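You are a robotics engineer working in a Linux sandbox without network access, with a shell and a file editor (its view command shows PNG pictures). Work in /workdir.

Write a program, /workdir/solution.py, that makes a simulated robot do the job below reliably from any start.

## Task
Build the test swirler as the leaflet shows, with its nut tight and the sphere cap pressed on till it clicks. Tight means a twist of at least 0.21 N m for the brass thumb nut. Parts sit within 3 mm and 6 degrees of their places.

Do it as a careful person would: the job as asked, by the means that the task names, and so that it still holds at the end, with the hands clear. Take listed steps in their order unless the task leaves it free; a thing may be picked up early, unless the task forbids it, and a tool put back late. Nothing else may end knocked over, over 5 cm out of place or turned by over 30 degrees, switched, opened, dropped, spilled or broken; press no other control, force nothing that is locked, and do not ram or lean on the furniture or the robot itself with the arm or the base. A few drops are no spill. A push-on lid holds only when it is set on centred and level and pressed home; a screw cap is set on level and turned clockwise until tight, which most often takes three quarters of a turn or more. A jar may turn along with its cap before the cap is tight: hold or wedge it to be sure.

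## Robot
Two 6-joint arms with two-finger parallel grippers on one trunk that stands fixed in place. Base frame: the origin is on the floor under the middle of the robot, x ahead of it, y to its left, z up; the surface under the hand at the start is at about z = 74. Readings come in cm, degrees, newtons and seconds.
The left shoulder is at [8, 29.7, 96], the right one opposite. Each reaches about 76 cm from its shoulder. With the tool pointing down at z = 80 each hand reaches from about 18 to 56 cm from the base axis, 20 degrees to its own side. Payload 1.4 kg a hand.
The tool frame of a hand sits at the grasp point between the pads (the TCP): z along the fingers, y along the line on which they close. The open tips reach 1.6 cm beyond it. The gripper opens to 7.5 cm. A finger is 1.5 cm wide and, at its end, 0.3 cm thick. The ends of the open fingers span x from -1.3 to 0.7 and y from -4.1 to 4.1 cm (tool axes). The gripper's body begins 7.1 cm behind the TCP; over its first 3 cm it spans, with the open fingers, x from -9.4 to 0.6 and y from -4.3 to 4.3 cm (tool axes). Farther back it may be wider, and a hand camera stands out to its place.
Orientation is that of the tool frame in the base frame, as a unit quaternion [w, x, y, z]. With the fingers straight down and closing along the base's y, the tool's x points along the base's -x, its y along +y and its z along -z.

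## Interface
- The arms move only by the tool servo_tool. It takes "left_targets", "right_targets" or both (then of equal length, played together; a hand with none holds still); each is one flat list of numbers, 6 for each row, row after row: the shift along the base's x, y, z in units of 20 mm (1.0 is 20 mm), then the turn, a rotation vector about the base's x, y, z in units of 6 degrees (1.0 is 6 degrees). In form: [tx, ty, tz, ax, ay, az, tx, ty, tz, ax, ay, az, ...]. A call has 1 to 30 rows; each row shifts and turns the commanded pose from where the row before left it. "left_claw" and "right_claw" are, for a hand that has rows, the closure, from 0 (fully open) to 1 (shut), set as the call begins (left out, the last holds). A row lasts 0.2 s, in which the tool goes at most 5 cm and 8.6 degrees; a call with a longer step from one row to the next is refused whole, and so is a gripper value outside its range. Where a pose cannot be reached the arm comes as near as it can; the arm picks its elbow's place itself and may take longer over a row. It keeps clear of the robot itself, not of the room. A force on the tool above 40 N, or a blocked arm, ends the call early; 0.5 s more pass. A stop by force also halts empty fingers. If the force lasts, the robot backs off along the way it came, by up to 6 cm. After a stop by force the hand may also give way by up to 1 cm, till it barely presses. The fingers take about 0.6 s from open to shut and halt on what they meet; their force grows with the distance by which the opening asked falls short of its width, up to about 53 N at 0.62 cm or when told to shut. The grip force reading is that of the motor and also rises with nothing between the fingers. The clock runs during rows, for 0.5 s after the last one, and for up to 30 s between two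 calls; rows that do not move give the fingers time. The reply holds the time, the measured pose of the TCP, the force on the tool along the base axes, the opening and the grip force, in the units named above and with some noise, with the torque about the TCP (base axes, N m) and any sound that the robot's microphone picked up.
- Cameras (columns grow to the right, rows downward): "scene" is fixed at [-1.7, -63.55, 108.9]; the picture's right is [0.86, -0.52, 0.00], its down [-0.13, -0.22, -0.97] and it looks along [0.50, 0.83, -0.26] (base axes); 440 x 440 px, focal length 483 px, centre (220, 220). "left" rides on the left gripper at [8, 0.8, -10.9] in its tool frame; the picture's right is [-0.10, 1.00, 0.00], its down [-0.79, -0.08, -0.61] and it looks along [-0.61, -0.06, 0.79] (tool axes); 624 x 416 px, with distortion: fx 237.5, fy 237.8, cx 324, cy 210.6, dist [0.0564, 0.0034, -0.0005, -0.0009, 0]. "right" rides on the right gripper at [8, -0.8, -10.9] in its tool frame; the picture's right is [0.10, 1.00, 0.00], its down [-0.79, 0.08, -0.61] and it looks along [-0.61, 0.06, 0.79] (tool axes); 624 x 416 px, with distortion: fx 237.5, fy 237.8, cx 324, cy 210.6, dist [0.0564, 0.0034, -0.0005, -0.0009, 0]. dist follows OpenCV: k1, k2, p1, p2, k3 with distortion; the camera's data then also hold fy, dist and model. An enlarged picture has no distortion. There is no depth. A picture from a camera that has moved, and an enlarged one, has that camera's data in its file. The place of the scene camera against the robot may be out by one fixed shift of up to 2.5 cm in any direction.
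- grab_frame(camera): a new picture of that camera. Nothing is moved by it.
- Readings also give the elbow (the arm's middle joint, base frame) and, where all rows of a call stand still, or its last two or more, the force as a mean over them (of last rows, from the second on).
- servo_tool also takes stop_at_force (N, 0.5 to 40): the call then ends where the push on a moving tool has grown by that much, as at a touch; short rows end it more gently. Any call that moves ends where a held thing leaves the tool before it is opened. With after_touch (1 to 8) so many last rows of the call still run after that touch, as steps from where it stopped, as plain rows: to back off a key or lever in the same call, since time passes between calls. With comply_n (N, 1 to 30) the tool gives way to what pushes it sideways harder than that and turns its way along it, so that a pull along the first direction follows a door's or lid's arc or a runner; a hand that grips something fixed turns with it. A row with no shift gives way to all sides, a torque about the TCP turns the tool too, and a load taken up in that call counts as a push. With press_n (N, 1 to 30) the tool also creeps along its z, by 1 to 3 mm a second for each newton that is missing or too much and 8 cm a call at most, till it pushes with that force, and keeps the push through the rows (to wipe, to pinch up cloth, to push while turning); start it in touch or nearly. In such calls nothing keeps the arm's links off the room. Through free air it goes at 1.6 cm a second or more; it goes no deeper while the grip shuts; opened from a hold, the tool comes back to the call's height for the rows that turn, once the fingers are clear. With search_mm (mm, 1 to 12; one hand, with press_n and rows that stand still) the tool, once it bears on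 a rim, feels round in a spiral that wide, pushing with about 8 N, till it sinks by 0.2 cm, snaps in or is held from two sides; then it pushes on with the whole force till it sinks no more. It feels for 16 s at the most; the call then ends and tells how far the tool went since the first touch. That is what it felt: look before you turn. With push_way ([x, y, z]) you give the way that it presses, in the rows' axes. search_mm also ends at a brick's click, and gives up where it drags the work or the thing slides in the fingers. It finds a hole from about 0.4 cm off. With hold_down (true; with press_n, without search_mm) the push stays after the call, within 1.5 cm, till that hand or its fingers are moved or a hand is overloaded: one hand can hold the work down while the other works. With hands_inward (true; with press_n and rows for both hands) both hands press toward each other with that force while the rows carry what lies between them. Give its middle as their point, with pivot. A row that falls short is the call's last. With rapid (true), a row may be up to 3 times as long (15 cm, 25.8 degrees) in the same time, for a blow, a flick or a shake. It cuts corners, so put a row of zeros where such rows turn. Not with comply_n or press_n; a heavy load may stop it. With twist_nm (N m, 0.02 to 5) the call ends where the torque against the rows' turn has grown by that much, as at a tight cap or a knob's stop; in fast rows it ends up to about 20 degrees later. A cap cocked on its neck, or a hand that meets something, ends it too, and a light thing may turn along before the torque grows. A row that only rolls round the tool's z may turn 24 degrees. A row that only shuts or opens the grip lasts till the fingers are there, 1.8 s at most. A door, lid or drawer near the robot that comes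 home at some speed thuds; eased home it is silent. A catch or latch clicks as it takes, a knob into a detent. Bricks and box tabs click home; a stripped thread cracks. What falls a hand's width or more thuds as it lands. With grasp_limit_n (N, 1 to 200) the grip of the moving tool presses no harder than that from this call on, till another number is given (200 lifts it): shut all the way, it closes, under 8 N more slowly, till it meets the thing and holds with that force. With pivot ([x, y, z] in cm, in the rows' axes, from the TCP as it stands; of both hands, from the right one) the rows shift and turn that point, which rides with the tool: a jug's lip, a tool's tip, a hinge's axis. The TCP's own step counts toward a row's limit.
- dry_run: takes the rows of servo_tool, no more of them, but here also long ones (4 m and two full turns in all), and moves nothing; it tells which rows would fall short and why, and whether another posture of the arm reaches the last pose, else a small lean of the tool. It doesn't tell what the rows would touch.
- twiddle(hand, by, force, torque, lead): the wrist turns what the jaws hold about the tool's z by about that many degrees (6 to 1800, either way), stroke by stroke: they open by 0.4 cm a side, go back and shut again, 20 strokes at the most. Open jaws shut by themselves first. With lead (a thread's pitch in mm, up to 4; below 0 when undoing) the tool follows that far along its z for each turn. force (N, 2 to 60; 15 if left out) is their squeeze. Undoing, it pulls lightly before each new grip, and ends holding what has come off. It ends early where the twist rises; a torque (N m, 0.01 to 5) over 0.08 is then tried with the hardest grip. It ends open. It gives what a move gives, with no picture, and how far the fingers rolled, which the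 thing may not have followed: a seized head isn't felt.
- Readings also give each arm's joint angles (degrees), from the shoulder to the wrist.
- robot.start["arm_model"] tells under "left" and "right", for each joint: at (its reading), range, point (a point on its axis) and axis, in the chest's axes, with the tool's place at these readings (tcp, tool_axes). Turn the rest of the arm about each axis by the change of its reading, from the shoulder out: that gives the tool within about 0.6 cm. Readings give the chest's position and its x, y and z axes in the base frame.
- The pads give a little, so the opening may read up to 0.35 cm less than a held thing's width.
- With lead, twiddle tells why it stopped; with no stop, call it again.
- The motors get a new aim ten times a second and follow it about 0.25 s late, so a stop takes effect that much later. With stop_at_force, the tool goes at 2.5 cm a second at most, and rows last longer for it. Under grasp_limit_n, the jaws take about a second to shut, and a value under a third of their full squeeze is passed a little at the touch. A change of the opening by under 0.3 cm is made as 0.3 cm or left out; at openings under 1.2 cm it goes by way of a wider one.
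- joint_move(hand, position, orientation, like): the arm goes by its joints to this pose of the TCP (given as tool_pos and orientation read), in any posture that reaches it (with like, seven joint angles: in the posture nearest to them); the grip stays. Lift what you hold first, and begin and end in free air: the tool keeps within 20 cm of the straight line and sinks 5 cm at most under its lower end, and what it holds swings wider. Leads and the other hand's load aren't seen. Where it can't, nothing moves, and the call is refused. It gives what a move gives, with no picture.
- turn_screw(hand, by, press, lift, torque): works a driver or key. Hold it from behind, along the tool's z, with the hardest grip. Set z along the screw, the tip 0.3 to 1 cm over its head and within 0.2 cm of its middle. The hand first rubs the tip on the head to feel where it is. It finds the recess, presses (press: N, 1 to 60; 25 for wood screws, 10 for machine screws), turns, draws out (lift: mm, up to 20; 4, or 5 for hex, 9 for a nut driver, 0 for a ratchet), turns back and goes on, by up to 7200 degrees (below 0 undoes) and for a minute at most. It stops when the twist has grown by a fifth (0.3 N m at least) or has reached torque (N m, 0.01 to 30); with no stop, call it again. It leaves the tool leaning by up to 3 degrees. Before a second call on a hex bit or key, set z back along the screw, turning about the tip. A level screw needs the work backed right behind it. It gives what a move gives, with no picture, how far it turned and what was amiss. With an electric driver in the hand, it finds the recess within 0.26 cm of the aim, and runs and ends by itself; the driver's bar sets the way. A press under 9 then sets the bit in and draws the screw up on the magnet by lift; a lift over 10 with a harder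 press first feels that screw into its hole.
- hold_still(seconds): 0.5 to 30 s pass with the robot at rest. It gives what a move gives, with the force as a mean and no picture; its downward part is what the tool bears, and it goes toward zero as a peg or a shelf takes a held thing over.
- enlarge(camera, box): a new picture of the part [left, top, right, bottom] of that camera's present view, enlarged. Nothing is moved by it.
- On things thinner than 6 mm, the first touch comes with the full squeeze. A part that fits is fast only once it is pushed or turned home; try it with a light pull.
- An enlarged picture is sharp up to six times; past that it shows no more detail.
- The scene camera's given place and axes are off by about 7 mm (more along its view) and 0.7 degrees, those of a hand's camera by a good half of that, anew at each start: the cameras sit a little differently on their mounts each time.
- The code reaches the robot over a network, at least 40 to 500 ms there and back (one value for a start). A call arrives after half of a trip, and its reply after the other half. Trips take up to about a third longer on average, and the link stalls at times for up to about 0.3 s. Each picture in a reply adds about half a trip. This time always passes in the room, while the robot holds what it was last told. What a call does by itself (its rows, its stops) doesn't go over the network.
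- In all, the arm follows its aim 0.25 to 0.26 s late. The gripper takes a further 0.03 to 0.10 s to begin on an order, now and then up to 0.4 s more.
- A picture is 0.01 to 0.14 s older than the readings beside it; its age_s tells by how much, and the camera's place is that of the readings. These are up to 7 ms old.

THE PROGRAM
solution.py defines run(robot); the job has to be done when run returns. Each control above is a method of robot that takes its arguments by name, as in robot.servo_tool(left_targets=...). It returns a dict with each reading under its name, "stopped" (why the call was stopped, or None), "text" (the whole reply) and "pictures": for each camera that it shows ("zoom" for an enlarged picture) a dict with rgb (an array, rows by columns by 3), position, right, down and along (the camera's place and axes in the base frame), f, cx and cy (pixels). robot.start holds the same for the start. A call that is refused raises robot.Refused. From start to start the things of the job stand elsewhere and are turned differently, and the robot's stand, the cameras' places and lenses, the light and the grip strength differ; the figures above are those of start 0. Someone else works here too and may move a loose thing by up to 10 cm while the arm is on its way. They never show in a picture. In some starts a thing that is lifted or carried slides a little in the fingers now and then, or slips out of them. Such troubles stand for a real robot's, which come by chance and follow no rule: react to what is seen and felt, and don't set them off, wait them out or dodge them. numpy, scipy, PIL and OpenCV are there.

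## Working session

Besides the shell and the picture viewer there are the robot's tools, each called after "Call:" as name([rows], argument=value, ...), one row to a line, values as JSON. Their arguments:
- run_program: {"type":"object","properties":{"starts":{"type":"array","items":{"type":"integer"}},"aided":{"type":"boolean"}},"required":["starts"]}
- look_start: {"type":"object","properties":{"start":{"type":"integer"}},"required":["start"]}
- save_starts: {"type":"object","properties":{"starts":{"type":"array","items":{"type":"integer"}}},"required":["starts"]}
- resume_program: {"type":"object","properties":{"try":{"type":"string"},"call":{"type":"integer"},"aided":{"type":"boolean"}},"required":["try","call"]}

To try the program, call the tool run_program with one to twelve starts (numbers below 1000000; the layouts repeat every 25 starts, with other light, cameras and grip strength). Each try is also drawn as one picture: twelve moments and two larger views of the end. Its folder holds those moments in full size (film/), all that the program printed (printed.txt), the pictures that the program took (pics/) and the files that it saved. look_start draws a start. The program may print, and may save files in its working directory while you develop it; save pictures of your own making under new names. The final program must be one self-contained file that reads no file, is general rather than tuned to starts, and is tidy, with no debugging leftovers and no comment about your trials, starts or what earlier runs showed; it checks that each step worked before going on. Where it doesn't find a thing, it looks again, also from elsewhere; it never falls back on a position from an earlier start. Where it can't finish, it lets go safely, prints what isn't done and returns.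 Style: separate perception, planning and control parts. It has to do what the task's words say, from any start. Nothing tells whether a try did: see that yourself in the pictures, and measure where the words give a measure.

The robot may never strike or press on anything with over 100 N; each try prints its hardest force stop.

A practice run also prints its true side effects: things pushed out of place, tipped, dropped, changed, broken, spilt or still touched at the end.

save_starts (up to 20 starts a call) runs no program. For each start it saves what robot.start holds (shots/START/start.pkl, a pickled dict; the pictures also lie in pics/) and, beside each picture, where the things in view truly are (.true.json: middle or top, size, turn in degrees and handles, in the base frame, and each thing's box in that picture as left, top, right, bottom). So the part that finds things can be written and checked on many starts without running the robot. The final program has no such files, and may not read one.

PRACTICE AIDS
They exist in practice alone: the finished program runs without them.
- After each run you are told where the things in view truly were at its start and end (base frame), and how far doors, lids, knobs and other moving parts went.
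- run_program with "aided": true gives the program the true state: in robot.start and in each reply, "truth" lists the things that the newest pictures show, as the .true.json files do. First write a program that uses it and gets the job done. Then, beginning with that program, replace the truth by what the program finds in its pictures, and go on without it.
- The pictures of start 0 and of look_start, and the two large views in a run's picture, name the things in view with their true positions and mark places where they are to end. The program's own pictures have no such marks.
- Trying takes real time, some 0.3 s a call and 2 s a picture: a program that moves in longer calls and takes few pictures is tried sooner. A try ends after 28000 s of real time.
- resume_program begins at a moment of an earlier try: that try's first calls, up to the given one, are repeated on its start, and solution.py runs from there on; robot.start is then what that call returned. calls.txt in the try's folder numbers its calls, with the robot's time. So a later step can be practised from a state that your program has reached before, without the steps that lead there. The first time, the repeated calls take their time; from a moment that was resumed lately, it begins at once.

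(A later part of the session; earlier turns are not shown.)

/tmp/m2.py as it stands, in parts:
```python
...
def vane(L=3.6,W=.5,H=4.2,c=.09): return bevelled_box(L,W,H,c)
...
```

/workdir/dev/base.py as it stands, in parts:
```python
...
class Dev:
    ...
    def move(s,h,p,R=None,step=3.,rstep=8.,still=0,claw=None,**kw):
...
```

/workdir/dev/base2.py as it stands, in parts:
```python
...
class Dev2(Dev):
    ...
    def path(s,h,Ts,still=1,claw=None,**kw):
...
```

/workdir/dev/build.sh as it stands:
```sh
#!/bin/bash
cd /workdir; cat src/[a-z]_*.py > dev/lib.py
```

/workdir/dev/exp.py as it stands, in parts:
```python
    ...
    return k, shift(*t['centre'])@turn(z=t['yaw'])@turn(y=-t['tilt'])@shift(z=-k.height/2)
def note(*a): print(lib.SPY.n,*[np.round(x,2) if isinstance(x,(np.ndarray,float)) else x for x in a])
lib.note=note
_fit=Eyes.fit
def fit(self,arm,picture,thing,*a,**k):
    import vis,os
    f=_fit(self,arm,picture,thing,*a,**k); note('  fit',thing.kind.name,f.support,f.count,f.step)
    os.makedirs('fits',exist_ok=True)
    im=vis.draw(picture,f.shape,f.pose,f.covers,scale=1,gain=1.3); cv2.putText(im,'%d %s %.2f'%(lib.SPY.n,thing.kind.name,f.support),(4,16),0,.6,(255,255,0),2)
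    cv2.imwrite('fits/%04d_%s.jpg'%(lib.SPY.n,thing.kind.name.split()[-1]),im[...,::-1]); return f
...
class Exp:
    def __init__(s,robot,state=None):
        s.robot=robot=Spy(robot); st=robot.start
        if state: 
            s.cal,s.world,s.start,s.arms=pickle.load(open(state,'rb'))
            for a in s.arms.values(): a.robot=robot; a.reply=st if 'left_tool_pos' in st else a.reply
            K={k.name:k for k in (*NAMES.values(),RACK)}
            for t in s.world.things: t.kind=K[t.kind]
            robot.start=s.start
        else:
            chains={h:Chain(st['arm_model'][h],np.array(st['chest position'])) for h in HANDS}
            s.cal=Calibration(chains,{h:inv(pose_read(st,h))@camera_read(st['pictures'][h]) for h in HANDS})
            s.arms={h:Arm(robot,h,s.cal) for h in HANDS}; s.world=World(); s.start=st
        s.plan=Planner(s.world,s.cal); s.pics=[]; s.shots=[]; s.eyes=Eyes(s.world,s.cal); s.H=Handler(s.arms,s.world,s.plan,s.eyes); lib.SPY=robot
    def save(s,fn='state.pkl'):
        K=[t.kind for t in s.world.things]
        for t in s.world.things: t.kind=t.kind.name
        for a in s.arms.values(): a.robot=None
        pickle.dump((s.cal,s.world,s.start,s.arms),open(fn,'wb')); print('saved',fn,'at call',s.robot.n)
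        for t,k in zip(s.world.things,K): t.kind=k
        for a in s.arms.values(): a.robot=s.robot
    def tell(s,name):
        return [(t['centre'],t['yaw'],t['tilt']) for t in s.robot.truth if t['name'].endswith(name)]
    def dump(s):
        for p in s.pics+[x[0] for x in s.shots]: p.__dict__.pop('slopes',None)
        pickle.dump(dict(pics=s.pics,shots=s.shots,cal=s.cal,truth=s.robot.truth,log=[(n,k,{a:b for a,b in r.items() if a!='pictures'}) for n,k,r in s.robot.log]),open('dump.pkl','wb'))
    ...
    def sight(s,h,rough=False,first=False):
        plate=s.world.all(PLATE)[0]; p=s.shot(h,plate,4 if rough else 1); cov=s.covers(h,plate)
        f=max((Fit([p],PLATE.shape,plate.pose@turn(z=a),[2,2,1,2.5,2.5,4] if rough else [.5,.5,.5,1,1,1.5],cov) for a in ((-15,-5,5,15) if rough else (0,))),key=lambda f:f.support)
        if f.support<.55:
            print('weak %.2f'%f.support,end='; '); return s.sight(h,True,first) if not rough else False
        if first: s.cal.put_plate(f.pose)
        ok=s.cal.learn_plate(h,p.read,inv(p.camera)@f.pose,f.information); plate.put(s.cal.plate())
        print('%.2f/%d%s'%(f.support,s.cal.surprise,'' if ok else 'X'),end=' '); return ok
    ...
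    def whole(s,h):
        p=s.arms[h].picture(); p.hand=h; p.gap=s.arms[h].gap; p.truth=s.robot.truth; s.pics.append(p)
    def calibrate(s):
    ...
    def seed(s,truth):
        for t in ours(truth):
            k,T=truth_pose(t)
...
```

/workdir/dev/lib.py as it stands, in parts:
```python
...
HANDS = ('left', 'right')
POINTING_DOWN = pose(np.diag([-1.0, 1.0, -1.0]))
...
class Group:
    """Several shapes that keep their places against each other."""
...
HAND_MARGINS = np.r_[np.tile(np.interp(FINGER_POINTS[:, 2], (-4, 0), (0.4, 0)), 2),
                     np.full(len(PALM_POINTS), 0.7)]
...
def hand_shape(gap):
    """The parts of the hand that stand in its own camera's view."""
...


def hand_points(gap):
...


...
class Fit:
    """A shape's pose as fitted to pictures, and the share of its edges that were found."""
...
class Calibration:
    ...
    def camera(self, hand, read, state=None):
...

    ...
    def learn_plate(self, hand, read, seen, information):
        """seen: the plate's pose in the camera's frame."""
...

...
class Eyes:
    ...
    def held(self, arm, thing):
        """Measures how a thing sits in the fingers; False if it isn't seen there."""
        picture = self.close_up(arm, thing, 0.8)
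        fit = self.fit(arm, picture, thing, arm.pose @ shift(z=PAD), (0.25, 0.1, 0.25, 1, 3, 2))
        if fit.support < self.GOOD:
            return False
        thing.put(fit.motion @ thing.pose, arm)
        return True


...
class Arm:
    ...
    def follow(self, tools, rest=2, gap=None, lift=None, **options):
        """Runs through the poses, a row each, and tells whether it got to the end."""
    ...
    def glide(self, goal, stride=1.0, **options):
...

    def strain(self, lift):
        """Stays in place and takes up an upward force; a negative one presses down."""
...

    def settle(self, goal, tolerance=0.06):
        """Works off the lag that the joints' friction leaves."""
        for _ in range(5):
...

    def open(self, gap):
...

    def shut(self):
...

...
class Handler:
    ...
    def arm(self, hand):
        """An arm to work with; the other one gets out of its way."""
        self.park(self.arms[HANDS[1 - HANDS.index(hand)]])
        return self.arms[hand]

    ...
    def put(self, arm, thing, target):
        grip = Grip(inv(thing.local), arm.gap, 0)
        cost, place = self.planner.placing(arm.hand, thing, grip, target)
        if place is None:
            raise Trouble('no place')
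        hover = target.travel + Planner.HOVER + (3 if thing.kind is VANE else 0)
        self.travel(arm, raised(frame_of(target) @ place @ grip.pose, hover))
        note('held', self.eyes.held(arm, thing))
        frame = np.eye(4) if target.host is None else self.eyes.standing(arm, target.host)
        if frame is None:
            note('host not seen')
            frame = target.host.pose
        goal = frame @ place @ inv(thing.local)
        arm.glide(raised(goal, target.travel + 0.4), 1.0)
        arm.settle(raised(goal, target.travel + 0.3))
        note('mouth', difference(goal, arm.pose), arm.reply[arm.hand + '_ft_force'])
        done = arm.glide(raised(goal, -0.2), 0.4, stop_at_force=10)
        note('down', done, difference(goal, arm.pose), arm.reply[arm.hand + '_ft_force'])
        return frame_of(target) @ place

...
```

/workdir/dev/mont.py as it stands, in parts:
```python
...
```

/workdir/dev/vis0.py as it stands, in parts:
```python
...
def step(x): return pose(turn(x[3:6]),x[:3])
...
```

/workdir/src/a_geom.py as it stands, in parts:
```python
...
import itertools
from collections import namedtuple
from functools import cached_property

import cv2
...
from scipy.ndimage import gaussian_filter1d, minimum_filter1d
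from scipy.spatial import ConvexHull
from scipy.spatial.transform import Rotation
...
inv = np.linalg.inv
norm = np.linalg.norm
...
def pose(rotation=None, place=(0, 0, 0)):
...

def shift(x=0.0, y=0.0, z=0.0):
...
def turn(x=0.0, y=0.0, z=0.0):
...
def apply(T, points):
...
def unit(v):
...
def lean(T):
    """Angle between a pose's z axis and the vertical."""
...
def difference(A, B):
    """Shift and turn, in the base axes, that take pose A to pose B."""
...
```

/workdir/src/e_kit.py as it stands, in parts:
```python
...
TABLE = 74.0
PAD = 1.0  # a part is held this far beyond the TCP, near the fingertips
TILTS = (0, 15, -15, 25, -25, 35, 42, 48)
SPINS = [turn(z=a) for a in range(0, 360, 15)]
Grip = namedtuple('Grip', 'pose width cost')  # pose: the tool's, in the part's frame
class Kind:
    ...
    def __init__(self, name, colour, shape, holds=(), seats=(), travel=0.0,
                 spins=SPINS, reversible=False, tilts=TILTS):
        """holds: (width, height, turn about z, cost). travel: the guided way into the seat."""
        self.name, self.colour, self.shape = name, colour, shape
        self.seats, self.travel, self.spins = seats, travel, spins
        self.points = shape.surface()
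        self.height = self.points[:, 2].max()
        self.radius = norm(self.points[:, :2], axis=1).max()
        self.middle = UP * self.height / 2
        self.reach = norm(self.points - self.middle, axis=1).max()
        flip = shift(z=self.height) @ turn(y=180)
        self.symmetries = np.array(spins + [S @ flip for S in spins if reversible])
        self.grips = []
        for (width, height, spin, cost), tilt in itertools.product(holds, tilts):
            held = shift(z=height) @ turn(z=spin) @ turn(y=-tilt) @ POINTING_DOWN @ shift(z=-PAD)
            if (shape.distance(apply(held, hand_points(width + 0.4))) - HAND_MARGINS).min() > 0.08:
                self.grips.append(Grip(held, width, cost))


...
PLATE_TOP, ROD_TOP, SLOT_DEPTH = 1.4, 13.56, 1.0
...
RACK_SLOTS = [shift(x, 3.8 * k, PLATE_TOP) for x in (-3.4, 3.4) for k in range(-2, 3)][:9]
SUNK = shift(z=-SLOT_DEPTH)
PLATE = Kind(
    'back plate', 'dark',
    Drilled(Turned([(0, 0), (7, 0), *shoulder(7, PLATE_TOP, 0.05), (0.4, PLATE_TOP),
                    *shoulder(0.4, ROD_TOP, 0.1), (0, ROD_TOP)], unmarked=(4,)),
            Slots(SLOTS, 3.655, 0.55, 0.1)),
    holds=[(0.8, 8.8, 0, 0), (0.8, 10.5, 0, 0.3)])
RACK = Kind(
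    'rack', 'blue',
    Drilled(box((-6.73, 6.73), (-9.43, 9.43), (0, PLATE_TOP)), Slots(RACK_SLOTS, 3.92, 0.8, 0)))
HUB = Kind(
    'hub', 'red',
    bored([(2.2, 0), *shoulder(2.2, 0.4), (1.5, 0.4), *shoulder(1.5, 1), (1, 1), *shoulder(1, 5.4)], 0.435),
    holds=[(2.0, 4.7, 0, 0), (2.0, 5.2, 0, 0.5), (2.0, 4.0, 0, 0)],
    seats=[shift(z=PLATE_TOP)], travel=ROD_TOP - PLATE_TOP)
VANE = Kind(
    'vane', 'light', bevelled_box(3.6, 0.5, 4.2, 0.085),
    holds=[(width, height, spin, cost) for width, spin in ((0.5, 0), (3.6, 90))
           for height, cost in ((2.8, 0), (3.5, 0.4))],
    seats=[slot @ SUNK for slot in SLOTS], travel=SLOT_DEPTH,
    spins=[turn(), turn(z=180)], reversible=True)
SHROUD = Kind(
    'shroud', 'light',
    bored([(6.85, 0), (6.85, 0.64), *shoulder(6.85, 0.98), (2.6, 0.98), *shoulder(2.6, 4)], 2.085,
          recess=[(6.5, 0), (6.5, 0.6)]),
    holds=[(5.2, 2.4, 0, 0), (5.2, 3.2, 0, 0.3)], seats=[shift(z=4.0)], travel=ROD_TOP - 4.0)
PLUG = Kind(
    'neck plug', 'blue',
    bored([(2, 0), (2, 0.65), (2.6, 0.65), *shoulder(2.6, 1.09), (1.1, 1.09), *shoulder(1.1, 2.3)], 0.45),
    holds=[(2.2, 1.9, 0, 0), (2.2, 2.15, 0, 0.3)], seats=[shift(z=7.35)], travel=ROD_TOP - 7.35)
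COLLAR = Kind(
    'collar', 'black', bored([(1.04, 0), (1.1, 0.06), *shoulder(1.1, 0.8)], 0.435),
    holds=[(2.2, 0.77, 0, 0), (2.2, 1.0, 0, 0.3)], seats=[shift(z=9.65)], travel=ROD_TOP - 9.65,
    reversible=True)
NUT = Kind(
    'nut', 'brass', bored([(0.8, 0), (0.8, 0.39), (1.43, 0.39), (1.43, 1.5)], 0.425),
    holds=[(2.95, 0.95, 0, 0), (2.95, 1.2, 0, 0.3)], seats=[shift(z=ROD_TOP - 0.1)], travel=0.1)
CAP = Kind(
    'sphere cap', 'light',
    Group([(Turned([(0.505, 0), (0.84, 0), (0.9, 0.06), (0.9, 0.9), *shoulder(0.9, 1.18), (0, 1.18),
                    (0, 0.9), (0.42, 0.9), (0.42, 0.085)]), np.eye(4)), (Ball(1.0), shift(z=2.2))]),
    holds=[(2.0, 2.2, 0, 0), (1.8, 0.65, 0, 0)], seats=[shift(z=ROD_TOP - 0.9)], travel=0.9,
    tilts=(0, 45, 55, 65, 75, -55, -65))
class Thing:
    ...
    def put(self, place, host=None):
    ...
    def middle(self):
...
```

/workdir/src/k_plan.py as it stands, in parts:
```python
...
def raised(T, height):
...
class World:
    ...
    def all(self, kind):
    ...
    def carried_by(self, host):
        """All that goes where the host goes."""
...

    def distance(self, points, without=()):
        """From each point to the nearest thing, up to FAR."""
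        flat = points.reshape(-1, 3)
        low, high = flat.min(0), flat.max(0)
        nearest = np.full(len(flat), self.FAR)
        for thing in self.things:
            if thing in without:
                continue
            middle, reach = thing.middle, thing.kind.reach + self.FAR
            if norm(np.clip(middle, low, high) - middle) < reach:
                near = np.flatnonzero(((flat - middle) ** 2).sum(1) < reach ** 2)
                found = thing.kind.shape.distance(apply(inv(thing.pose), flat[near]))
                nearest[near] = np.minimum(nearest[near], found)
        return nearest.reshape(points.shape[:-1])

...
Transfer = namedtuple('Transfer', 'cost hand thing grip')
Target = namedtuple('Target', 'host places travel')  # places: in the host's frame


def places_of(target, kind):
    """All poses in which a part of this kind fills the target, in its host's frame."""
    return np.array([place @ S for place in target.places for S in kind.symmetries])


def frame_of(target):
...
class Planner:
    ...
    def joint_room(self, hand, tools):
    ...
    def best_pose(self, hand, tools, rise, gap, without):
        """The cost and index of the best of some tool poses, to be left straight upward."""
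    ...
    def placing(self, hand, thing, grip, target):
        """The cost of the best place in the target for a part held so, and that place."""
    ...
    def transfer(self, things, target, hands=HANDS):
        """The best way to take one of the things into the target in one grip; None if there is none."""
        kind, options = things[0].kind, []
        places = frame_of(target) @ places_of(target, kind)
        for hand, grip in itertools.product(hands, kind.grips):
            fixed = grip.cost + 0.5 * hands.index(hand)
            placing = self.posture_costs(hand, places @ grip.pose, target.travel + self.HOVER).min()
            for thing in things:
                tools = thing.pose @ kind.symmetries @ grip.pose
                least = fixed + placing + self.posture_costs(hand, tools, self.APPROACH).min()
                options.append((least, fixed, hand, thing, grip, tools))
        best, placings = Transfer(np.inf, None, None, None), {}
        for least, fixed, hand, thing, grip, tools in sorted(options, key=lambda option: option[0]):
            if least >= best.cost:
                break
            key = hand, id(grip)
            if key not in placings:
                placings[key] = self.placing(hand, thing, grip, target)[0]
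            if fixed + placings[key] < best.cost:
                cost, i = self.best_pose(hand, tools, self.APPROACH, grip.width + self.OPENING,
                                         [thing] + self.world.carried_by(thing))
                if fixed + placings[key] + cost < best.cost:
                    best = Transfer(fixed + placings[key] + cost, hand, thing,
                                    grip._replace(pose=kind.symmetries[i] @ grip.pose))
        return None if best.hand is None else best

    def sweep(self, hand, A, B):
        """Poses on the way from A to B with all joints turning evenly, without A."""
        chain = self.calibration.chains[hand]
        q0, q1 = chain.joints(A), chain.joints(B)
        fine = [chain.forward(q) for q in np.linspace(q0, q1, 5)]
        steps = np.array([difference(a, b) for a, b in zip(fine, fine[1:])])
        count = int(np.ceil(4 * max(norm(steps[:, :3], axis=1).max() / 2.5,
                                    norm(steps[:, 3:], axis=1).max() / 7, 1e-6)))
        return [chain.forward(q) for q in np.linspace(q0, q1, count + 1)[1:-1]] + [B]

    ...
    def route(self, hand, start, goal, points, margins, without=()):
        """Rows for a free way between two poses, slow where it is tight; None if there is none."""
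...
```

```bash
cd /workdir; cat > src/i_eyes.py <<'E'
# =============================================================================
# Perception: measuring things from close by
# =============================================================================

class Eyes:
    GOOD = 0.45  # the share of a shape's edges that has to be found

    def __init__(self, world, calibration):
        self.world, self.calibration = world, calibration

    def close_up(self, arm, thing, slack):
        points = apply(thing.pose, thing.kind.points)
        return arm.picture(points + unit(points - thing.middle) * slack)

    def covers(self, arm, picture, own):
        """What may stand between the camera and these things."""
        eye, near = picture.camera[:3, 3], []
        sight = own[0].middle - eye
        for other in self.world.things:
            share = np.clip((other.middle - eye) @ sight / (sight @ sight), 0, 1)
            if other not in own and (norm(eye + share * sight - other.middle)
                                     < other.kind.reach + own[0].kind.reach):
                near.append((other.kind.shape, other.pose))
        return Group([(hand_shape(arm.gap), arm.pose)] + near)

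    def fit(self, arm, picture, own, frame, doubt, turns=((0, 0, 0),)):
        """Fits some things as one body; doubt and turns count in the given frame."""
        shape = Group([(part.kind.shape, inv(frame) @ part.pose) for part in own])
        covers = self.covers(arm, picture, own)
        best = max((Fit([picture], shape, frame @ turn(*angles), doubt, covers) for angles in turns),
                   key=lambda fit: fit.support)
        best.motion = best.pose @ inv(frame)
        return best

    def standing(self, arm, thing, picture=None, without=None):
        """A thing on the table as it is seen from here; None if it isn't about where it was."""
        picture = picture or self.close_up(arm, thing, 1.5)
        own = [part for part in [thing] + self.world.carried_by(thing) if part is not without]
        frame = shift(*thing.middle[:2], TABLE)
        fit = self.fit(arm, picture, own, frame, (0.6, 0.6, 0.2, 0.4, 0.4, 2))
        if fit.support < self.GOOD:
            return None
        seen = fit.motion @ thing.pose
        thing.put(frame @ shift(*fit.step[:2]) @ turn(z=fit.step[5]) @ inv(frame) @ thing.pose)
        return seen

    def locate(self, arm, thing):
        """Like standing, but also for a thing in a host."""
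        if thing.host is None:
            return self.standing(arm, thing)
        seen = self.standing(arm, thing.host, self.close_up(arm, thing, 3.5))
        return None if seen is None else seen @ thing.local

    def held(self, arm, thing):
        """Measures how a thing sits in the fingers; False if it isn't seen there."""
        picture = self.close_up(arm, thing, 0.8)
        fit = self.fit(arm, picture, [thing] + self.world.carried_by(thing), arm.pose @ shift(z=PAD),
                       (0.25, 0.05, 0.25, 0.7, 3, 1.5))
        if fit.support < self.GOOD:
            return False
        thing.put(fit.motion @ thing.pose, arm)
        return True

    def seated(self, arm, thing):
        """How far (a step) a thing is from where it was put in its host; None if it isn't seen."""
        picture = self.close_up(arm, thing, 3.5)
        host = self.standing(arm, thing.host, picture, without=thing)
        if host is None:
            return None
        true_place = thing.host.pose
        thing.host.put(host)
        fit = self.fit(arm, picture, [thing], thing.pose, (0.1, 0.1, 0.3, 1.5, 1.5, 1.5))
        thing.host.put(true_place)
        return fit.step if fit.support >= self.GOOD else None


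E
cat > src/l_strategy.py <<'E'
# =============================================================================
# Planning: which move comes next
# =============================================================================

Move = namedtuple('Move', 'transfer target')


class Strategy:
    EASY = 2.2  # a transfer that costs more is worth a move that prepares it

    def __init__(self, world, planner):
        self.world, self.planner = world, planner

    @property
    def plate(self):
        return self.world.all(PLATE)[0]

    def loose(self, kind):
        return [thing for thing in self.world.all(kind) if thing.host is not self.plate]

    def vacant(self, host, places, kind):
        filled = [apply(thing.local, kind.middle) for thing in self.world.all(kind) if thing.host is host]
        return [place for place in places
                if all(norm(apply(place, kind.middle) - middle) > 1.2 for middle in filled)]

    def seats(self, kind):
        return Target(self.plate, self.vacant(self.plate, kind.seats, kind), kind.travel)

    def next_move(self, kind):
        """The move that puts a part of this kind on the plate, or that prepares for it."""
        things, seats = self.loose(kind), self.seats(kind)
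        direct = self.planner.transfer(things, seats)
        if direct is None or direct.cost > self.EASY:
            to_beat = np.inf if direct is None else direct.cost - 0.7
            helping = self.help_vanes(things, to_beat) if kind is VANE else self.relay(things[0], seats, to_beat)
            if helping:
                return helping
        return direct and Move(direct, seats)

    def relay(self, thing, seats, to_beat):
        """Takes a part to a spot on the table from which its seat is easier to reach."""
        best, least = None, np.inf
        for spot in self.free_spots(thing)[:12]:
            for place in [shift(*spot, TABLE) @ rest for rest in thing.kind.rests]:
                with self.world.supposing(thing, place):
                    onward = self.planner.transfer([thing], seats)
                if onward and onward.cost < min(to_beat, least):
                    target = Target(None, [place], 0)
                    there = self.planner.transfer([thing], target)
                    if there and there.cost + onward.cost < least:
                        best, least = Move(there, target), there.cost + onward.cost
        return best

    def free_spots(self, thing):
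        """Places on the table with room for a thing and the hand round it, the handiest first."""
        grid = np.array(list(itertools.product(np.arange(30, 48, 2.0), np.arange(-14, 30, 2.0))))
        room = self.world.room_on_table(grid, [thing]) - thing.kind.radius
        reach = np.max([norm(grid - chain.base, axis=1) for chain in self.planner.calibration.chains.values()], 0)
        cost = np.maximum(reach - 42, 0) / 5 + np.maximum(5 - room, 0)
        spots = []
        for i in np.argsort(cost):
            if room[i] > 1.5 and all(norm(grid[i] - spot) > 3 for spot in spots):
                spots.append(grid[i])
        return spots

    def plain_cost(self, vane):
        """The cost of taking a vane upright by its faces."""
        grip = VANE.grips[0]
        return self.planner.best_pose('left', vane.pose @ VANE.symmetries @ grip.pose, Planner.APPROACH,
                                      grip.width + Planner.OPENING, [vane])[0]

    def help_vanes(self, vanes, to_beat):
        """Turns the plate if a vane is handy, else takes a vane to a handier slot of the rack."""
        handiest = min(vanes, key=self.plain_cost)
        if self.plain_cost(handiest) < 1.2:
            return self.turn_plate(handiest, to_beat)
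        rack, options = self.world.all(RACK)[0], []
        for slot in self.vacant(rack, [slot @ SUNK for slot in RACK_SLOTS], VANE):
            with self.world.supposing(handiest, rack.pose @ slot):
                options.append((self.plain_cost(handiest), slot))
        handy = [slot for cost, slot in options if cost < min(1.2, min(c for c, _ in options) + 0.2)]
        target = Target(rack, handy, SLOT_DEPTH)
        transfer = self.planner.transfer(vanes, target) if handy else None
        return transfer and Move(transfer, target)

    def turn_plate(self, vane, to_beat):
        """Turns the plate so that most of its vacant slots are easy to reach."""
        plate, grip = self.plate, VANE.grips[0]
        vacant, options = self.seats(VANE).places, []
        for angle in range(-180, 180, 20):
            place = plate.pose @ turn(z=angle)
            with self.world.supposing(plate, place):
                costs = [self.planner.placing('left', vane, grip, Target(plate, [seat], SLOT_DEPTH))[0]
                         for seat in vacant]
            if min(costs) + self.plain_cost(vane) < min(to_beat, self.EASY):
                options.append((np.minimum(costs, 3).sum() + abs(angle) / 400, place))
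        for _, place in sorted(options, key=lambda option: option[0]):
            target = Target(None, [place], 0, spinning=False)
            transfer = self.planner.transfer([plate], target)
            if transfer:
                return Move(transfer, target)
        return None


E
cat > src/n_job.py <<'E'
# =============================================================================
# Control: taking parts and putting them down
# =============================================================================

class Trouble(Exception):
    """A move didn't work; lost is the thing that isn't where it was believed to be, if any."""

    def __init__(self, what, lost=None):
        super().__init__(what)
        self.lost = lost


class Handler:
    def __init__(self, arms, world, planner, eyes):
        self.arms, self.world, self.planner, self.eyes = arms, world, planner, eyes

    def outline(self, arm):
        """Points of the hand and its load in the tool's frame, their margins, and the load."""
        load = self.world.carried_by(arm)
        points = np.vstack([hand_points(arm.gap)]
                           + [apply(inv(arm.pose) @ thing.pose, thing.kind.points) for thing in load])
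        return points, np.r_[HAND_MARGINS, np.zeros(len(points) - len(HAND_MARGINS))], load

    def travel(self, arm, goal):
        way = self.planner.route(arm.hand, arm.pose, goal, *self.outline(arm))
        if way is None:
            raise Trouble('no free way for the %s arm' % arm.hand)
        if not arm.follow(way):
            raise Trouble('the %s arm was stopped on its way' % arm.hand)

    def park(self, arm):
        home = shift(25, self.planner.calibration.chains[arm.hand].base[1], 98) @ POINTING_DOWN
        if norm(difference(arm.pose, home)[:3]) > 3:
            self.travel(arm, home)

    def arm(self, hand):
        """An arm to work with; the other one gets out of its way."""
        self.park(self.arms[HANDS[1 - HANDS.index(hand)]])
        return self.arms[hand]

    def carry(self, move):
        arm, thing = self.arm(move.transfer.hand), move.transfer.thing
        self.take(arm, thing, move.transfer.grip)
        if move.target.host is None:
            self.set_down(arm, thing, move.target)
        else:
            self.insert(arm, thing, move.target)

    def take(self, arm, thing, grip):
        arm.open(grip.width + Planner.OPENING)
        self.travel(arm, raised(thing.pose @ grip.pose, Planner.APPROACH))
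        seen = self.eyes.locate(arm, thing)
        if seen is None:
            raise Trouble('the %s is not where it was' % thing.kind.name, thing.host or thing)
        goal = seen @ grip.pose
        arm.glide(raised(goal, Planner.APPROACH - 0.8))
        if not arm.glide(raised(goal, 0.5), 0.5, stop_at_force=12):
            arm.glide(raised(arm.pose, Planner.APPROACH))
            raise Trouble('the fingers met something', thing.host or thing)
        arm.glide(goal, 0.4)
        arm.settle(goal, 0.12)
        before = arm.pose
        arm.shut()
        note('shut', thing.kind.name, arm.gap, grip.width, difference(goal, before)[:3], difference(goal, arm.pose))
        if abs(arm.gap + 0.12 - grip.width) > 0.3:
            arm.open(grip.width + Planner.OPENING)
            arm.glide(raised(arm.pose, Planner.APPROACH))
            raise Trouble('the fingers missed the %s' % thing.kind.name, thing.host or thing)
        self.hold(arm, thing, seen)
        weight = sum(part.kind.weight for part in self.world.carried_by(arm))
        if weight > 3:
            arm.strain(weight)
        arm.glide(raised(before, Planner.APPROACH if weight < 3 else 2), 0.7)
        note('lifted', difference(before, arm.pose), arm.reply[arm.hand + '_ft_force'])

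    @staticmethod
    def hold(arm, thing, seen):
        """The closing fingers have centred the thing between them."""
        thing.put(seen, arm)
        thing.local = shift(y=-apply(thing.local, thing.kind.middle)[1]) @ thing.local

    def check_hold(self, arm, thing):
        if arm.gap < 0.2 or not self.eyes.held(arm, thing):
            raise Trouble('the %s is not in the fingers' % thing.kind.name, thing)

    def best_place(self, arm, thing, target):
        place = self.planner.placing(arm.hand, thing, Grip(inv(thing.local), arm.gap, 0), target)[1]
        if place is None:
            raise Trouble('no place for the %s as it is held' % thing.kind.name)
        return place

    def set_down(self, arm, thing, target):
        place = self.best_place(arm, thing, target)
        self.travel(arm, raised(place @ inv(thing.local), 2))
        self.check_hold(arm, thing)
        goal = place @ inv(thing.local)
        arm.glide(raised(goal, 1.0), 0.5)
        arm.glide(raised(goal, -0.3), 0.3)
        if arm.lift:
            arm.strain(0)
        note('down', difference(goal, arm.pose), arm.reply[arm.hand + '_ft_force'])
        self.release(arm, thing, place, None)

    def insert(self, arm, thing, target):
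        place = self.best_place(arm, thing, target)
        for attempt in range(4):
            goal = self.line_up(arm, thing, target, place)
            if self.lower(arm, thing, goal, target.travel):
                break
            arm.glide(raised(goal, target.travel + Planner.HOVER))
        else:
            raise Trouble('the %s does not go in' % thing.kind.name)
        if thing.kind is NUT and target.host.kind is PLATE: return
        if thing.kind is CAP and target.host.kind is PLATE: return
        self.release(arm, thing, target.host.pose @ place, target.host)
        note('seated', self.eyes.seated(arm, thing))

    def line_up(self, arm, thing, target, place):
        """Brings a part over its place; gives the tool's pose with the part home."""
        hover = raised(target.host.pose @ place @ inv(thing.local), target.travel + Planner.HOVER + 1.5)
        self.travel(arm, self.planner.peering(arm.hand, hover, thing.kind))
        picture = self.eyes.close_up(arm, target.host, 1)
        host = self.eyes.standing(arm, target.host, picture)
        if host is None:
            raise Trouble('the %s is not where it was' % target.host.kind.name, target.host)
        self.check_hold(arm, thing)
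        return host @ place @ inv(thing.local)

    def lower(self, arm, thing, goal, travel):
        """Lowers a part into the mouth of its seat and on; False if it is held up."""
        arm.glide(raised(goal, travel + 1.3))
        arm.glide(raised(goal, travel + 0.4), 0.4)
        arm.settle(raised(goal, travel + 0.4))
        note('mouth', difference(raised(goal, travel + 0.4), arm.pose))
        inside = raised(goal, max(travel - 1.5, -0.3))
        arm.glide(inside, 0.25, stop_at_force=12)
        note('in', difference(inside, arm.pose), arm.reply[arm.hand + '_ft_force'])
        if difference(inside, arm.pose)[2] > 0.75:
            return False
        if travel > 1.2:
            arm.glide(raised(goal, -0.3), 0.5, stop_at_force=12)
            note('home', difference(goal, arm.pose), arm.reply[arm.hand + '_ft_force'])
        return difference(goal, arm.pose)[2] < 0.45

    def release(self, arm, thing, place, host):
        arm.open(arm.gap + Planner.LETTING_GO + 0.2)
        thing.put(place, host)
        arm.glide(raised(arm.pose, Planner.APPROACH))


E
python3 - <<'E'
p='/workdir/src/k_plan.py'; s=open(p).read()
s=s.replace("""Target = namedtuple('Target', 'host places travel')  # places: in the host's frame
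""","""Target = namedtuple('Target', 'host places travel spinning', defaults=[True])  # in the host's frame
""")
s=s.replace("""    return np.array([place @ S for place in target.places for S in kind.symmetries])
""","""    symmetries = kind.symmetries if target.spinning else [np.eye(4)]
    return np.array([place @ S for place in target.places for S in symmetries])
""")
s=s.replace('''    def distance(self, points, without=()):''','''    @contextmanager
    def supposing(self, thing, place):
        """Lets a thing be somewhere else for a while."""
        before = thing.host, thing.local
        thing.put(place)
        try:
            yield
        finally:
            thing.host, thing.local = before

    def room_on_table(self, spots, without):
        """From each spot to the nearest thing's outline."""
        outlines = np.vstack([apply(thing.pose, thing.kind.points)[:, :2] for thing in self.things
                              if thing.host is None and thing not in without])
        return cKDTree(outlines).query(spots)[0]

    def distance(self, points, without=()):''')
s=s.replace('''    def sweep(self, hand, A, B):''','''    def peering(self, hand, hover, kind):
        """A pose near hover from which the camera sees past the part in the hand."""
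        ahead = unit(hover[:3, 0] * [1, 1, 0])
        for angle in (180, 135, -135, 90, -90, 0) if kind is SHROUD else ():
            aside = shift(*(turn(z=angle)[:3, :3] @ ahead * 7)) @ hover
            if self.joint_room(hand, aside) > 1:
                return aside
        return max((raised(hover, -drop) for drop in (0, 1.5)), key=lambda T: min(self.joint_room(hand, T), 1))

    def sweep(self, hand, A, B):''')
# symmetric grips: a plate's spin has to be known when it is placed without spinning
s=s.replace('''        kind, options = things[0].kind, []
        places = frame_of(target) @ places_of(target, kind)
        for hand, grip in itertools.product(hands, kind.grips):
''','''        kind, options = things[0].kind, []
        places = frame_of(target) @ places_of(target, kind)
        grips, symmetries = kind.grips, kind.symmetries
        if not target.spinning:
            grips = [grip._replace(pose=S @ grip.pose) for grip in grips for S in symmetries]
            symmetries = np.eye(4)[None]
        for hand, grip in itertools.product(hands, grips):
''')
s=s.replace("tools = thing.pose @ kind.symmetries @ grip.pose","tools = thing.pose @ symmetries @ grip.pose")
s=s.replace("grip._replace(pose=kind.symmetries[i] @ grip.pose))","grip._replace(pose=symmetries[i] @ grip.pose))")
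open(p,'w').write(s)
p='/workdir/src/a_geom.py'; s=open(p).read()
s=s.replace("from collections import namedtuple\n","from collections import namedtuple\nfrom contextlib import contextmanager\n").replace("import ConvexHull","import ConvexHull, cKDTree")
open(p,'w').write(s)
p='/workdir/src/e_kit.py'; s=open(p).read()
s=s.replace("spins=SPINS, reversible=False, tilts=TILTS):","spins=SPINS, reversible=False, tilts=TILTS, weight=0.3):")
s=s.replace("        self.seats, self.travel, self.spins = seats, travel, spins\n","        self.seats, self.travel, self.spins, self.weight = seats, travel, spins, weight\n        self.rests = [np.eye(4)]\n")
s=s.replace("holds=[(0.8, 8.8, 0, 0), (0.8, 10.5, 0, 0.3)])","holds=[(0.8, 8.8, 0, 0), (0.8, 10.5, 0, 0.3)], weight=13.3)")
open(p,'w').write(s)
p='/workdir/dev/exp.py'; s=open(p).read()
s=s.replace("""def fit(self,arm,picture,thing,*a,**k):
    import vis,os
    f=_fit(self,arm,picture,thing,*a,**k); note""","""def fit(self,arm,picture,own,*a,**k):
    import vis,os
    thing=own[0]; f=_fit(self,arm,picture,own,*a,**k); note""")
s=s.replace("s.cal.learn_plate(h,p.read,","s.cal.learn_plate(h,s.arms[h].read,")
s=s.replace("p.hand=h;","p.hand=h; p.read=s.arms[h].read;")
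s=s.replace("s.H=Handler(s.arms,s.world,s.plan,s.eyes);","s.H=Handler(s.arms,s.world,s.plan,s.eyes); s.S=Strategy(s.world,s.plan);")
s=s.replace("for a in s.arms.values(): a.robot=robot; a.reply=st if 'left_tool_pos' in st else a.reply","for a in s.arms.values(): a.robot=robot")
s=s.replace("def note(*a): print(lib.SPY.n,*[np.round(x,2) if isinstance(x,(np.ndarray,float)) else x for x in a])","""LOG=[]
def fmt(x): return '['+' '.join('%.2f'%v for v in np.ravel(x))+']' if isinstance(x,np.ndarray) else '%.2f'%x if isinstance(x,float) else str(x)
def note(*a):
    with open('notes.txt','a') as f: print(lib.SPY.n,*map(fmt,a),file=f)""")
open(p,'w').write(s)
E
cat > solution.py <<'E'
import sys; sys.path.insert(0,'/workdir/dev')
from exp import *
import traceback,time
def do(e,m):
    tr=m.transfer
    note('==',tr.thing.kind.name,tr.hand,tr.cost,'w',tr.grip.width,'tilt',lean(tr.thing.pose@tr.grip.pose@POINTING_DOWN),'to',m.target.host and m.target.host.kind.name)
    e.H.carry(m)
def run(robot):
    e=Exp(robot); e.calibrate()
    seen={}
    for t in robot.start['truth']+[t for p in e.pics for t in p.truth]:
        if t['name']!='swirler vane': seen[t['name']]=t
        else: seen[tuple(np.round(t['centre'],0))]=t
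    e.seed(seen.values()); e.save('s0.pkl')
    try:
        plate=e.world.all(PLATE)[0]; tg=Target(None,[shift(45,11,74)],0)
        do(e,Move(e.plan.transfer([plate],tg,('left',)),tg)); note(e.tell('plate'))
        for kind in (HUB,VANE,SHROUD,PLUG,COLLAR):
            while e.S.loose(kind):
                t=time.process_time(); m=e.S.next_move(kind); note('planned',time.process_time()-t)
                do(e,m); e.save('s%d.pkl'%e.robot.n)
    except Exception: traceback.print_exc()
    e.dump()
E
bash dev/build.sh; python3 -c "import sys; sys.path.insert(0,'dev'); import exp"
```

```text
(no output)
```

Call:
run_program(starts=[8], aided=true)

```text
start 8: the program ran to its end; ended at 318 s after 190 calls; force stops 0; side effects: vane is still touched; picture: runs/011_start8/film.png
truly, at the start (base frame, cm): swirler back plate middle [49.9, 7.2, 80.8], turned 87.0 degrees; swirler vane middle [45.6, 31.1, 76.5], turned -95.0 degrees; swirler vane middle [45.1, 24.3, 76.5], turned -95.0 degrees; swirler vane middle [49.4, 30.8, 76.5], turned -95.0 degrees; swirler vane middle [48.9, 24.0, 76.5], turned -95.0 degrees; swirler vane middle [53.2, 30.5, 76.5], turned -95.0 degrees; swirler vane middle [52.6, 23.7, 76.5], turned -95.0 degrees; swirler vane middle [57.0, 30.1, 76.5], turned -95.0 degrees; swirler vane middle [56.4, 23.4, 76.5], turned -95.0 degrees; swirler vane middle [60.8, 29.8, 76.5], turned -95.0 degrees; swirler hub middle [37.9, 31.3, 76.7], turned 37.0 degrees; swirler shroud middle [39.3, -15.8, 76.0], turned 36.0 degrees; neck plug middle [32.6, 17.8, 75.1], turned 135.0 degrees; clamp collar middle [53.3, -9.5, 74.4], turned 34.0 degrees; brass thumb nut middle [31.1, 7.1, 74.7], turned -154.0 degrees; sphere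 cap middle [37.2, 2.4, 75.0], turned 76.0 degrees
truly, at the end (base frame, cm): swirler back plate middle [44.5, 12.0, 80.8], turned 91.0 degrees; swirler vane middle [43.0, 7.6, 76.5], turned 101.0 degrees; swirler vane middle [45.1, 24.3, 76.5], turned -95.0 degrees; swirler vane middle [46.2, 6.9, 77.5], turned 142.0 degrees; swirler vane middle [47.4, 15.7, 76.5], turned -99.0 degrees; swirler vane middle [53.2, 30.5, 76.5], turned -95.0 degrees; swirler vane middle [52.6, 23.7, 76.5], turned -95.0 degrees; swirler vane middle [57.0, 30.1, 76.5], turned -95.0 degrees; swirler vane middle [56.4, 23.4, 76.5], turned -95.0 degrees; swirler vane middle [60.8, 29.8, 76.5], turned -95.0 degrees; swirler hub middle [44.5, 12.1, 78.1], turned -148.0 degrees; swirler shroud middle [39.3, -15.8, 76.0], turned 36.0 degrees; neck plug middle [32.6, 17.8, 75.1], turned 135.0 degrees; clamp collar middle [53.3, -9.5, 74.4], turned 34.0 degrees; brass thumb nut middle [31.1, 7.1, 74.7], turned -154.0 degrees; sphere cap middle [37.2, 2.4, 75.0], turned 76.0 degrees
e 2; 0.75/0 0.72/1 0.79/12 0.80/10 0.79/9 0.80/7 0.79/5 
right fingers 0.91 True 1; right fingers 0.87 True 2; 0.81/6 0.84/4 0.83/15 0.85/9 0.83/28 0.80/7 0.84/8 
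frame [50.02  6.07 85.21] [49.9  7.2 87. ]
saved s0.pkl at call 67
saved s104.pkl at call 104
saved s124.pkl at call 124
saved s142.pkl at call 142
  r = _umath_linalg.det(a, signature=signature)
Traceback (most recent call last):
  File "solution.py", line 21, in run
    do(e,m); e.save('s%d.pkl'%e.robot.n)
    ~~^^^^^
  File "solution.py", line 7, in do
    e.H.carry(m)
    ~~~~~~~~~^^^
  File "/workdir/dev/lib.py", line 1362, in carry
    self.insert(arm, thing, move.target)
    ~~~~~~~~~~~^^^^^^^^^^^^^^^^^^^^^^^^^
  File "/workdir/dev/lib.py", line 1423, in insert
    if self.lower(arm, thing, goal, target.travel):
       ~~~~~~~~~~^^^^^^^^^^^^^^^^^^^^^^^^^^^^^^^^^
  File "/workdir/dev/lib.py", line 1446, in lower
    arm.glide(raised(goal, travel + 1.3))
    ~~~~~~~~~^^^^^^^^^^^^^^^^^^^^^^^^^^^^
  File "/workdir/dev/lib.py", line 1284, in glide
    return self.follow(straight(self.pose, goal, stride), **options)
           ~~~~~~~~~~~^^^^^^^^^^^^^^^^^^^^^^^^^^^^^^^^^^^^^^^^^^^^^^
  File "/workdir/dev/lib.py", line 1270, in follow
    rows = [difference(A, B) / self.ROW_UNITS for A, B in zip(commands, commands[1:])]
            ~~~~~~~~~~^^^^^^
  File "/workdir/dev/lib.py", line 76, in difference
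    return np.r_[B[:3, 3] - A[:3, 3], to_step(B @ inv(A))[3:]]
                                      ~~~~~~~^^^^^^^^^^^^
  File "/workdir/dev/lib.py", line 50, in to_step
    return np.r_[T[:3, 3], Rotation.from_matrix(T[:3, :3]).as_rotvec(degrees=True)]
                           ~~~~~~~~~~~~~~~~~~~~^^^^^^^^^^^
  File "scipy/spatial/transform/_rotation.pyx", line 1159, in scipy.spatial.transform._rotation.Rotation.from_matrix
numpy.linalg.LinAlgError: SVD did not converge
```

```bash
cd /workdir; cat runs/011_start8/notes.txt | cut -c1-150; ls runs/011_start8/fits | wc -l; python3 dev/mont.py 4 0.7 $(ls runs/011_start8/fits/*.jpg | sed -n 6,25p)
```

```text
67 == back plate left 0.94 w 0.80 tilt 15.00 to None
70   fit back plate 0.79 988 [-0.14 -0.10 -0.02 -0.18 0.02 -0.13]
74 shut back plate 0.73 0.80 [0.02 0.01 0.07] [-0.00 0.05 0.01 0.14 0.04 -0.12]
76 lifted [-0.79 0.32 0.74 0.88 1.90 -0.00] [-1.5, 0.8, -16.0]
78   fit back plate 0.79 1359 [-0.02 -0.05 0.06 0.02 -0.41 -0.12]
81 down [-0.14 0.13 -0.09 -0.07 0.15 0.03] [-3.1, 1.2, -2.9]
83 [([44.5, 12.0, 80.8], 91.0, 0)]
83 planned 0.26
83 == hub left 1.44 w 2.00 tilt 25.00 to back plate
86   fit hub 0.88 824 [-0.60 0.20 -0.09 0.37 0.75 0.00]
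90 shut hub 1.85 2.00 [0.01 0.00 -0.03] [-0.03 -0.04 -0.08 -0.06 0.08 0.13]
91 lifted [-0.10 0.03 2.88 0.03 0.26 0.11] [-0.6, -0.5, -0.3]
94   fit back plate 0.79 871 [-0.30 0.25 -0.02 0.05 -0.05 -0.39]
95   fit hub 0.79 1094 [0.06 -0.06 0.02 0.07 0.21 0.20]
99 mouth [-0.02 0.01 -0.14 -0.02 0.21 -0.18]
100 in [0.04 -0.10 0.21 -0.34 -0.28 -0.19] [0.8, -0.6, -0.6]
101 home [0.03 -0.14 0.07 -0.30 -0.63 0.05] [-0.5, 0.2, 1.1]
104   fit back plate 0.85 1243 [-0.11 -0.10 0.00 0.21 -0.07 0.21]
104   fit hub 0.73 584 [-0.02 -0.02 0.06 0.02 -0.13 -0.00]
104 seated [-0.02 -0.02 0.06 0.02 -0.13 -0.00]
104 planned 0.26
104 == vane left 0.40 w 0.50 tilt 0.00 to back plate
108   fit rack 0.59 1136 [-0.32 0.43 -0.28 0.80 0.22 0.77]
112 shut vane 0.42 0.50 [0.04 0.05 0.04] [0.03 0.08 0.00 0.08 0.01 0.11]
113 lifted [-0.33 -0.05 2.86 -0.19 0.72 0.00] [0.4, 0.1, -1.0]
116   fit back plate 0.75 1401 [-0.08 -0.09 -0.09 0.06 0.15 -0.07]
117   fit vane 0.63 378 [0.16 -0.04 0.05 0.03 0.37 -0.61]
120 mouth [0.03 -0.01 0.03 0.16 -0.18 -0.16]
121 in [0.09 -0.04 0.36 -0.01 -0.02 -0.16] [-0.1, 0.7, 2.2]
124   fit back plate 0.72 1105 [-0.06 -0.13 -0.03 0.06 0.14 -0.18]
124   fit vane 0.64 202 [0.02 0.01 0.05 -0.12 0.17 -0.59]
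124 seated [0.02 0.01 0.05 -0.12 0.17 -0.59]
124 planned 0.23
124 == vane left 0.43 w 3.60 tilt 0.00 to back plate
127   fit rack 0.55 918 [-0.10 -0.20 -0.15 -0.16 0.42 -0.10]
131 shut vane 3.50 3.60 [-0.02 -0.00 -0.07] [-0.08 0.05 -0.18 0.01 0.22 -0.06]
132 lifted [-0.19 0.05 2.83 0.07 1.02 -0.01] [-0.2, 0.3, 0.3]
134   fit back plate 0.70 1264 [0.04 0.12 -0.14 0.10 0.19 0.04]
135   fit vane 0.64 476 [0.12 -0.05 -0.13 -0.17 -0.89 0.26]
138 mouth [-0.04 -0.02 0.01 -0.00 0.25 -0.03]
139 in [-0.06 0.00 0.50 0.11 0.24 -0.03] [0.0, -1.0, 1.9]
142   fit back plate 0.70 910 [0.01 0.04 -0.13 -0.10 0.32 0.08]
142   fit vane 0.66 296 [0.03 0.03 0.00 0.82 0.29 0.13]
142 seated [0.03 0.03 0.00 0.82 0.29 0.13]
142 planned 0.21
142 == vane left 0.48 w 0.50 tilt 0.00 to back plate
145   fit rack 0.59 1173 [0.07 0.19 -0.19 0.77 0.31 0.01]
149 shut vane 0.42 0.50 [0.03 -0.02 0.12] [-0.05 -0.02 -0.06 -0.04 0.20 -0.28]
150 lifted [-0.27 0.02 2.81 0.07 0.96 -0.16] [-0.3, 0.3, -1.3]
153   fit back plate 0.68 1622 [0.02 -0.07 -0.11 -0.02 0.15 -0.03]
154   fit vane 0.54 344 [0.06 -0.02 -0.19 -0.03 -2.93 0.08]
161 mouth [0.13 -0.05 0.32 0.07 -0.48 0.08]
162 in [0.11 -0.09 1.92 0.07 -0.47 -0.17] [2.2, -1.5, 13.3]
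165   fit back plate 0.67 1287 [-0.26 -0.07 -0.03 0.06 0.56 -0.19]
166   fit vane 0.59 361 [0.21 0.02 -0.26 -0.30 -0.05 0.10]
173 mouth [-0.03 0.12 0.02 0.37 0.05 -0.09]
174 in [0.04 0.02 1.29 0.18 -0.13 -0.09] [-0.9, 2.7, 2.6]
177   fit back plate 0.66 1500 [0.09 0.01 -0.04 -0.07 0.39 0.06]
178   fit vane 0.54 361 [0.23 -0.01 -0.14 0.50 -0.44 0.74]
185 mouth [-0.03 -0.20 0.58 -0.51 -0.28 -0.13]
186 in [-0.01 -0.15 2.18 -0.40 -0.32 -0.10] [-1.6, -1.3, 19.3]
189   fit back plate 0.68 1426 [0.18 0.31 -0.28 0.24 0.20 0.24]
190   fit vane 0.59 336 [-0.18 -0.01 0.25 0.03 -1.78 -1.17]
26
```

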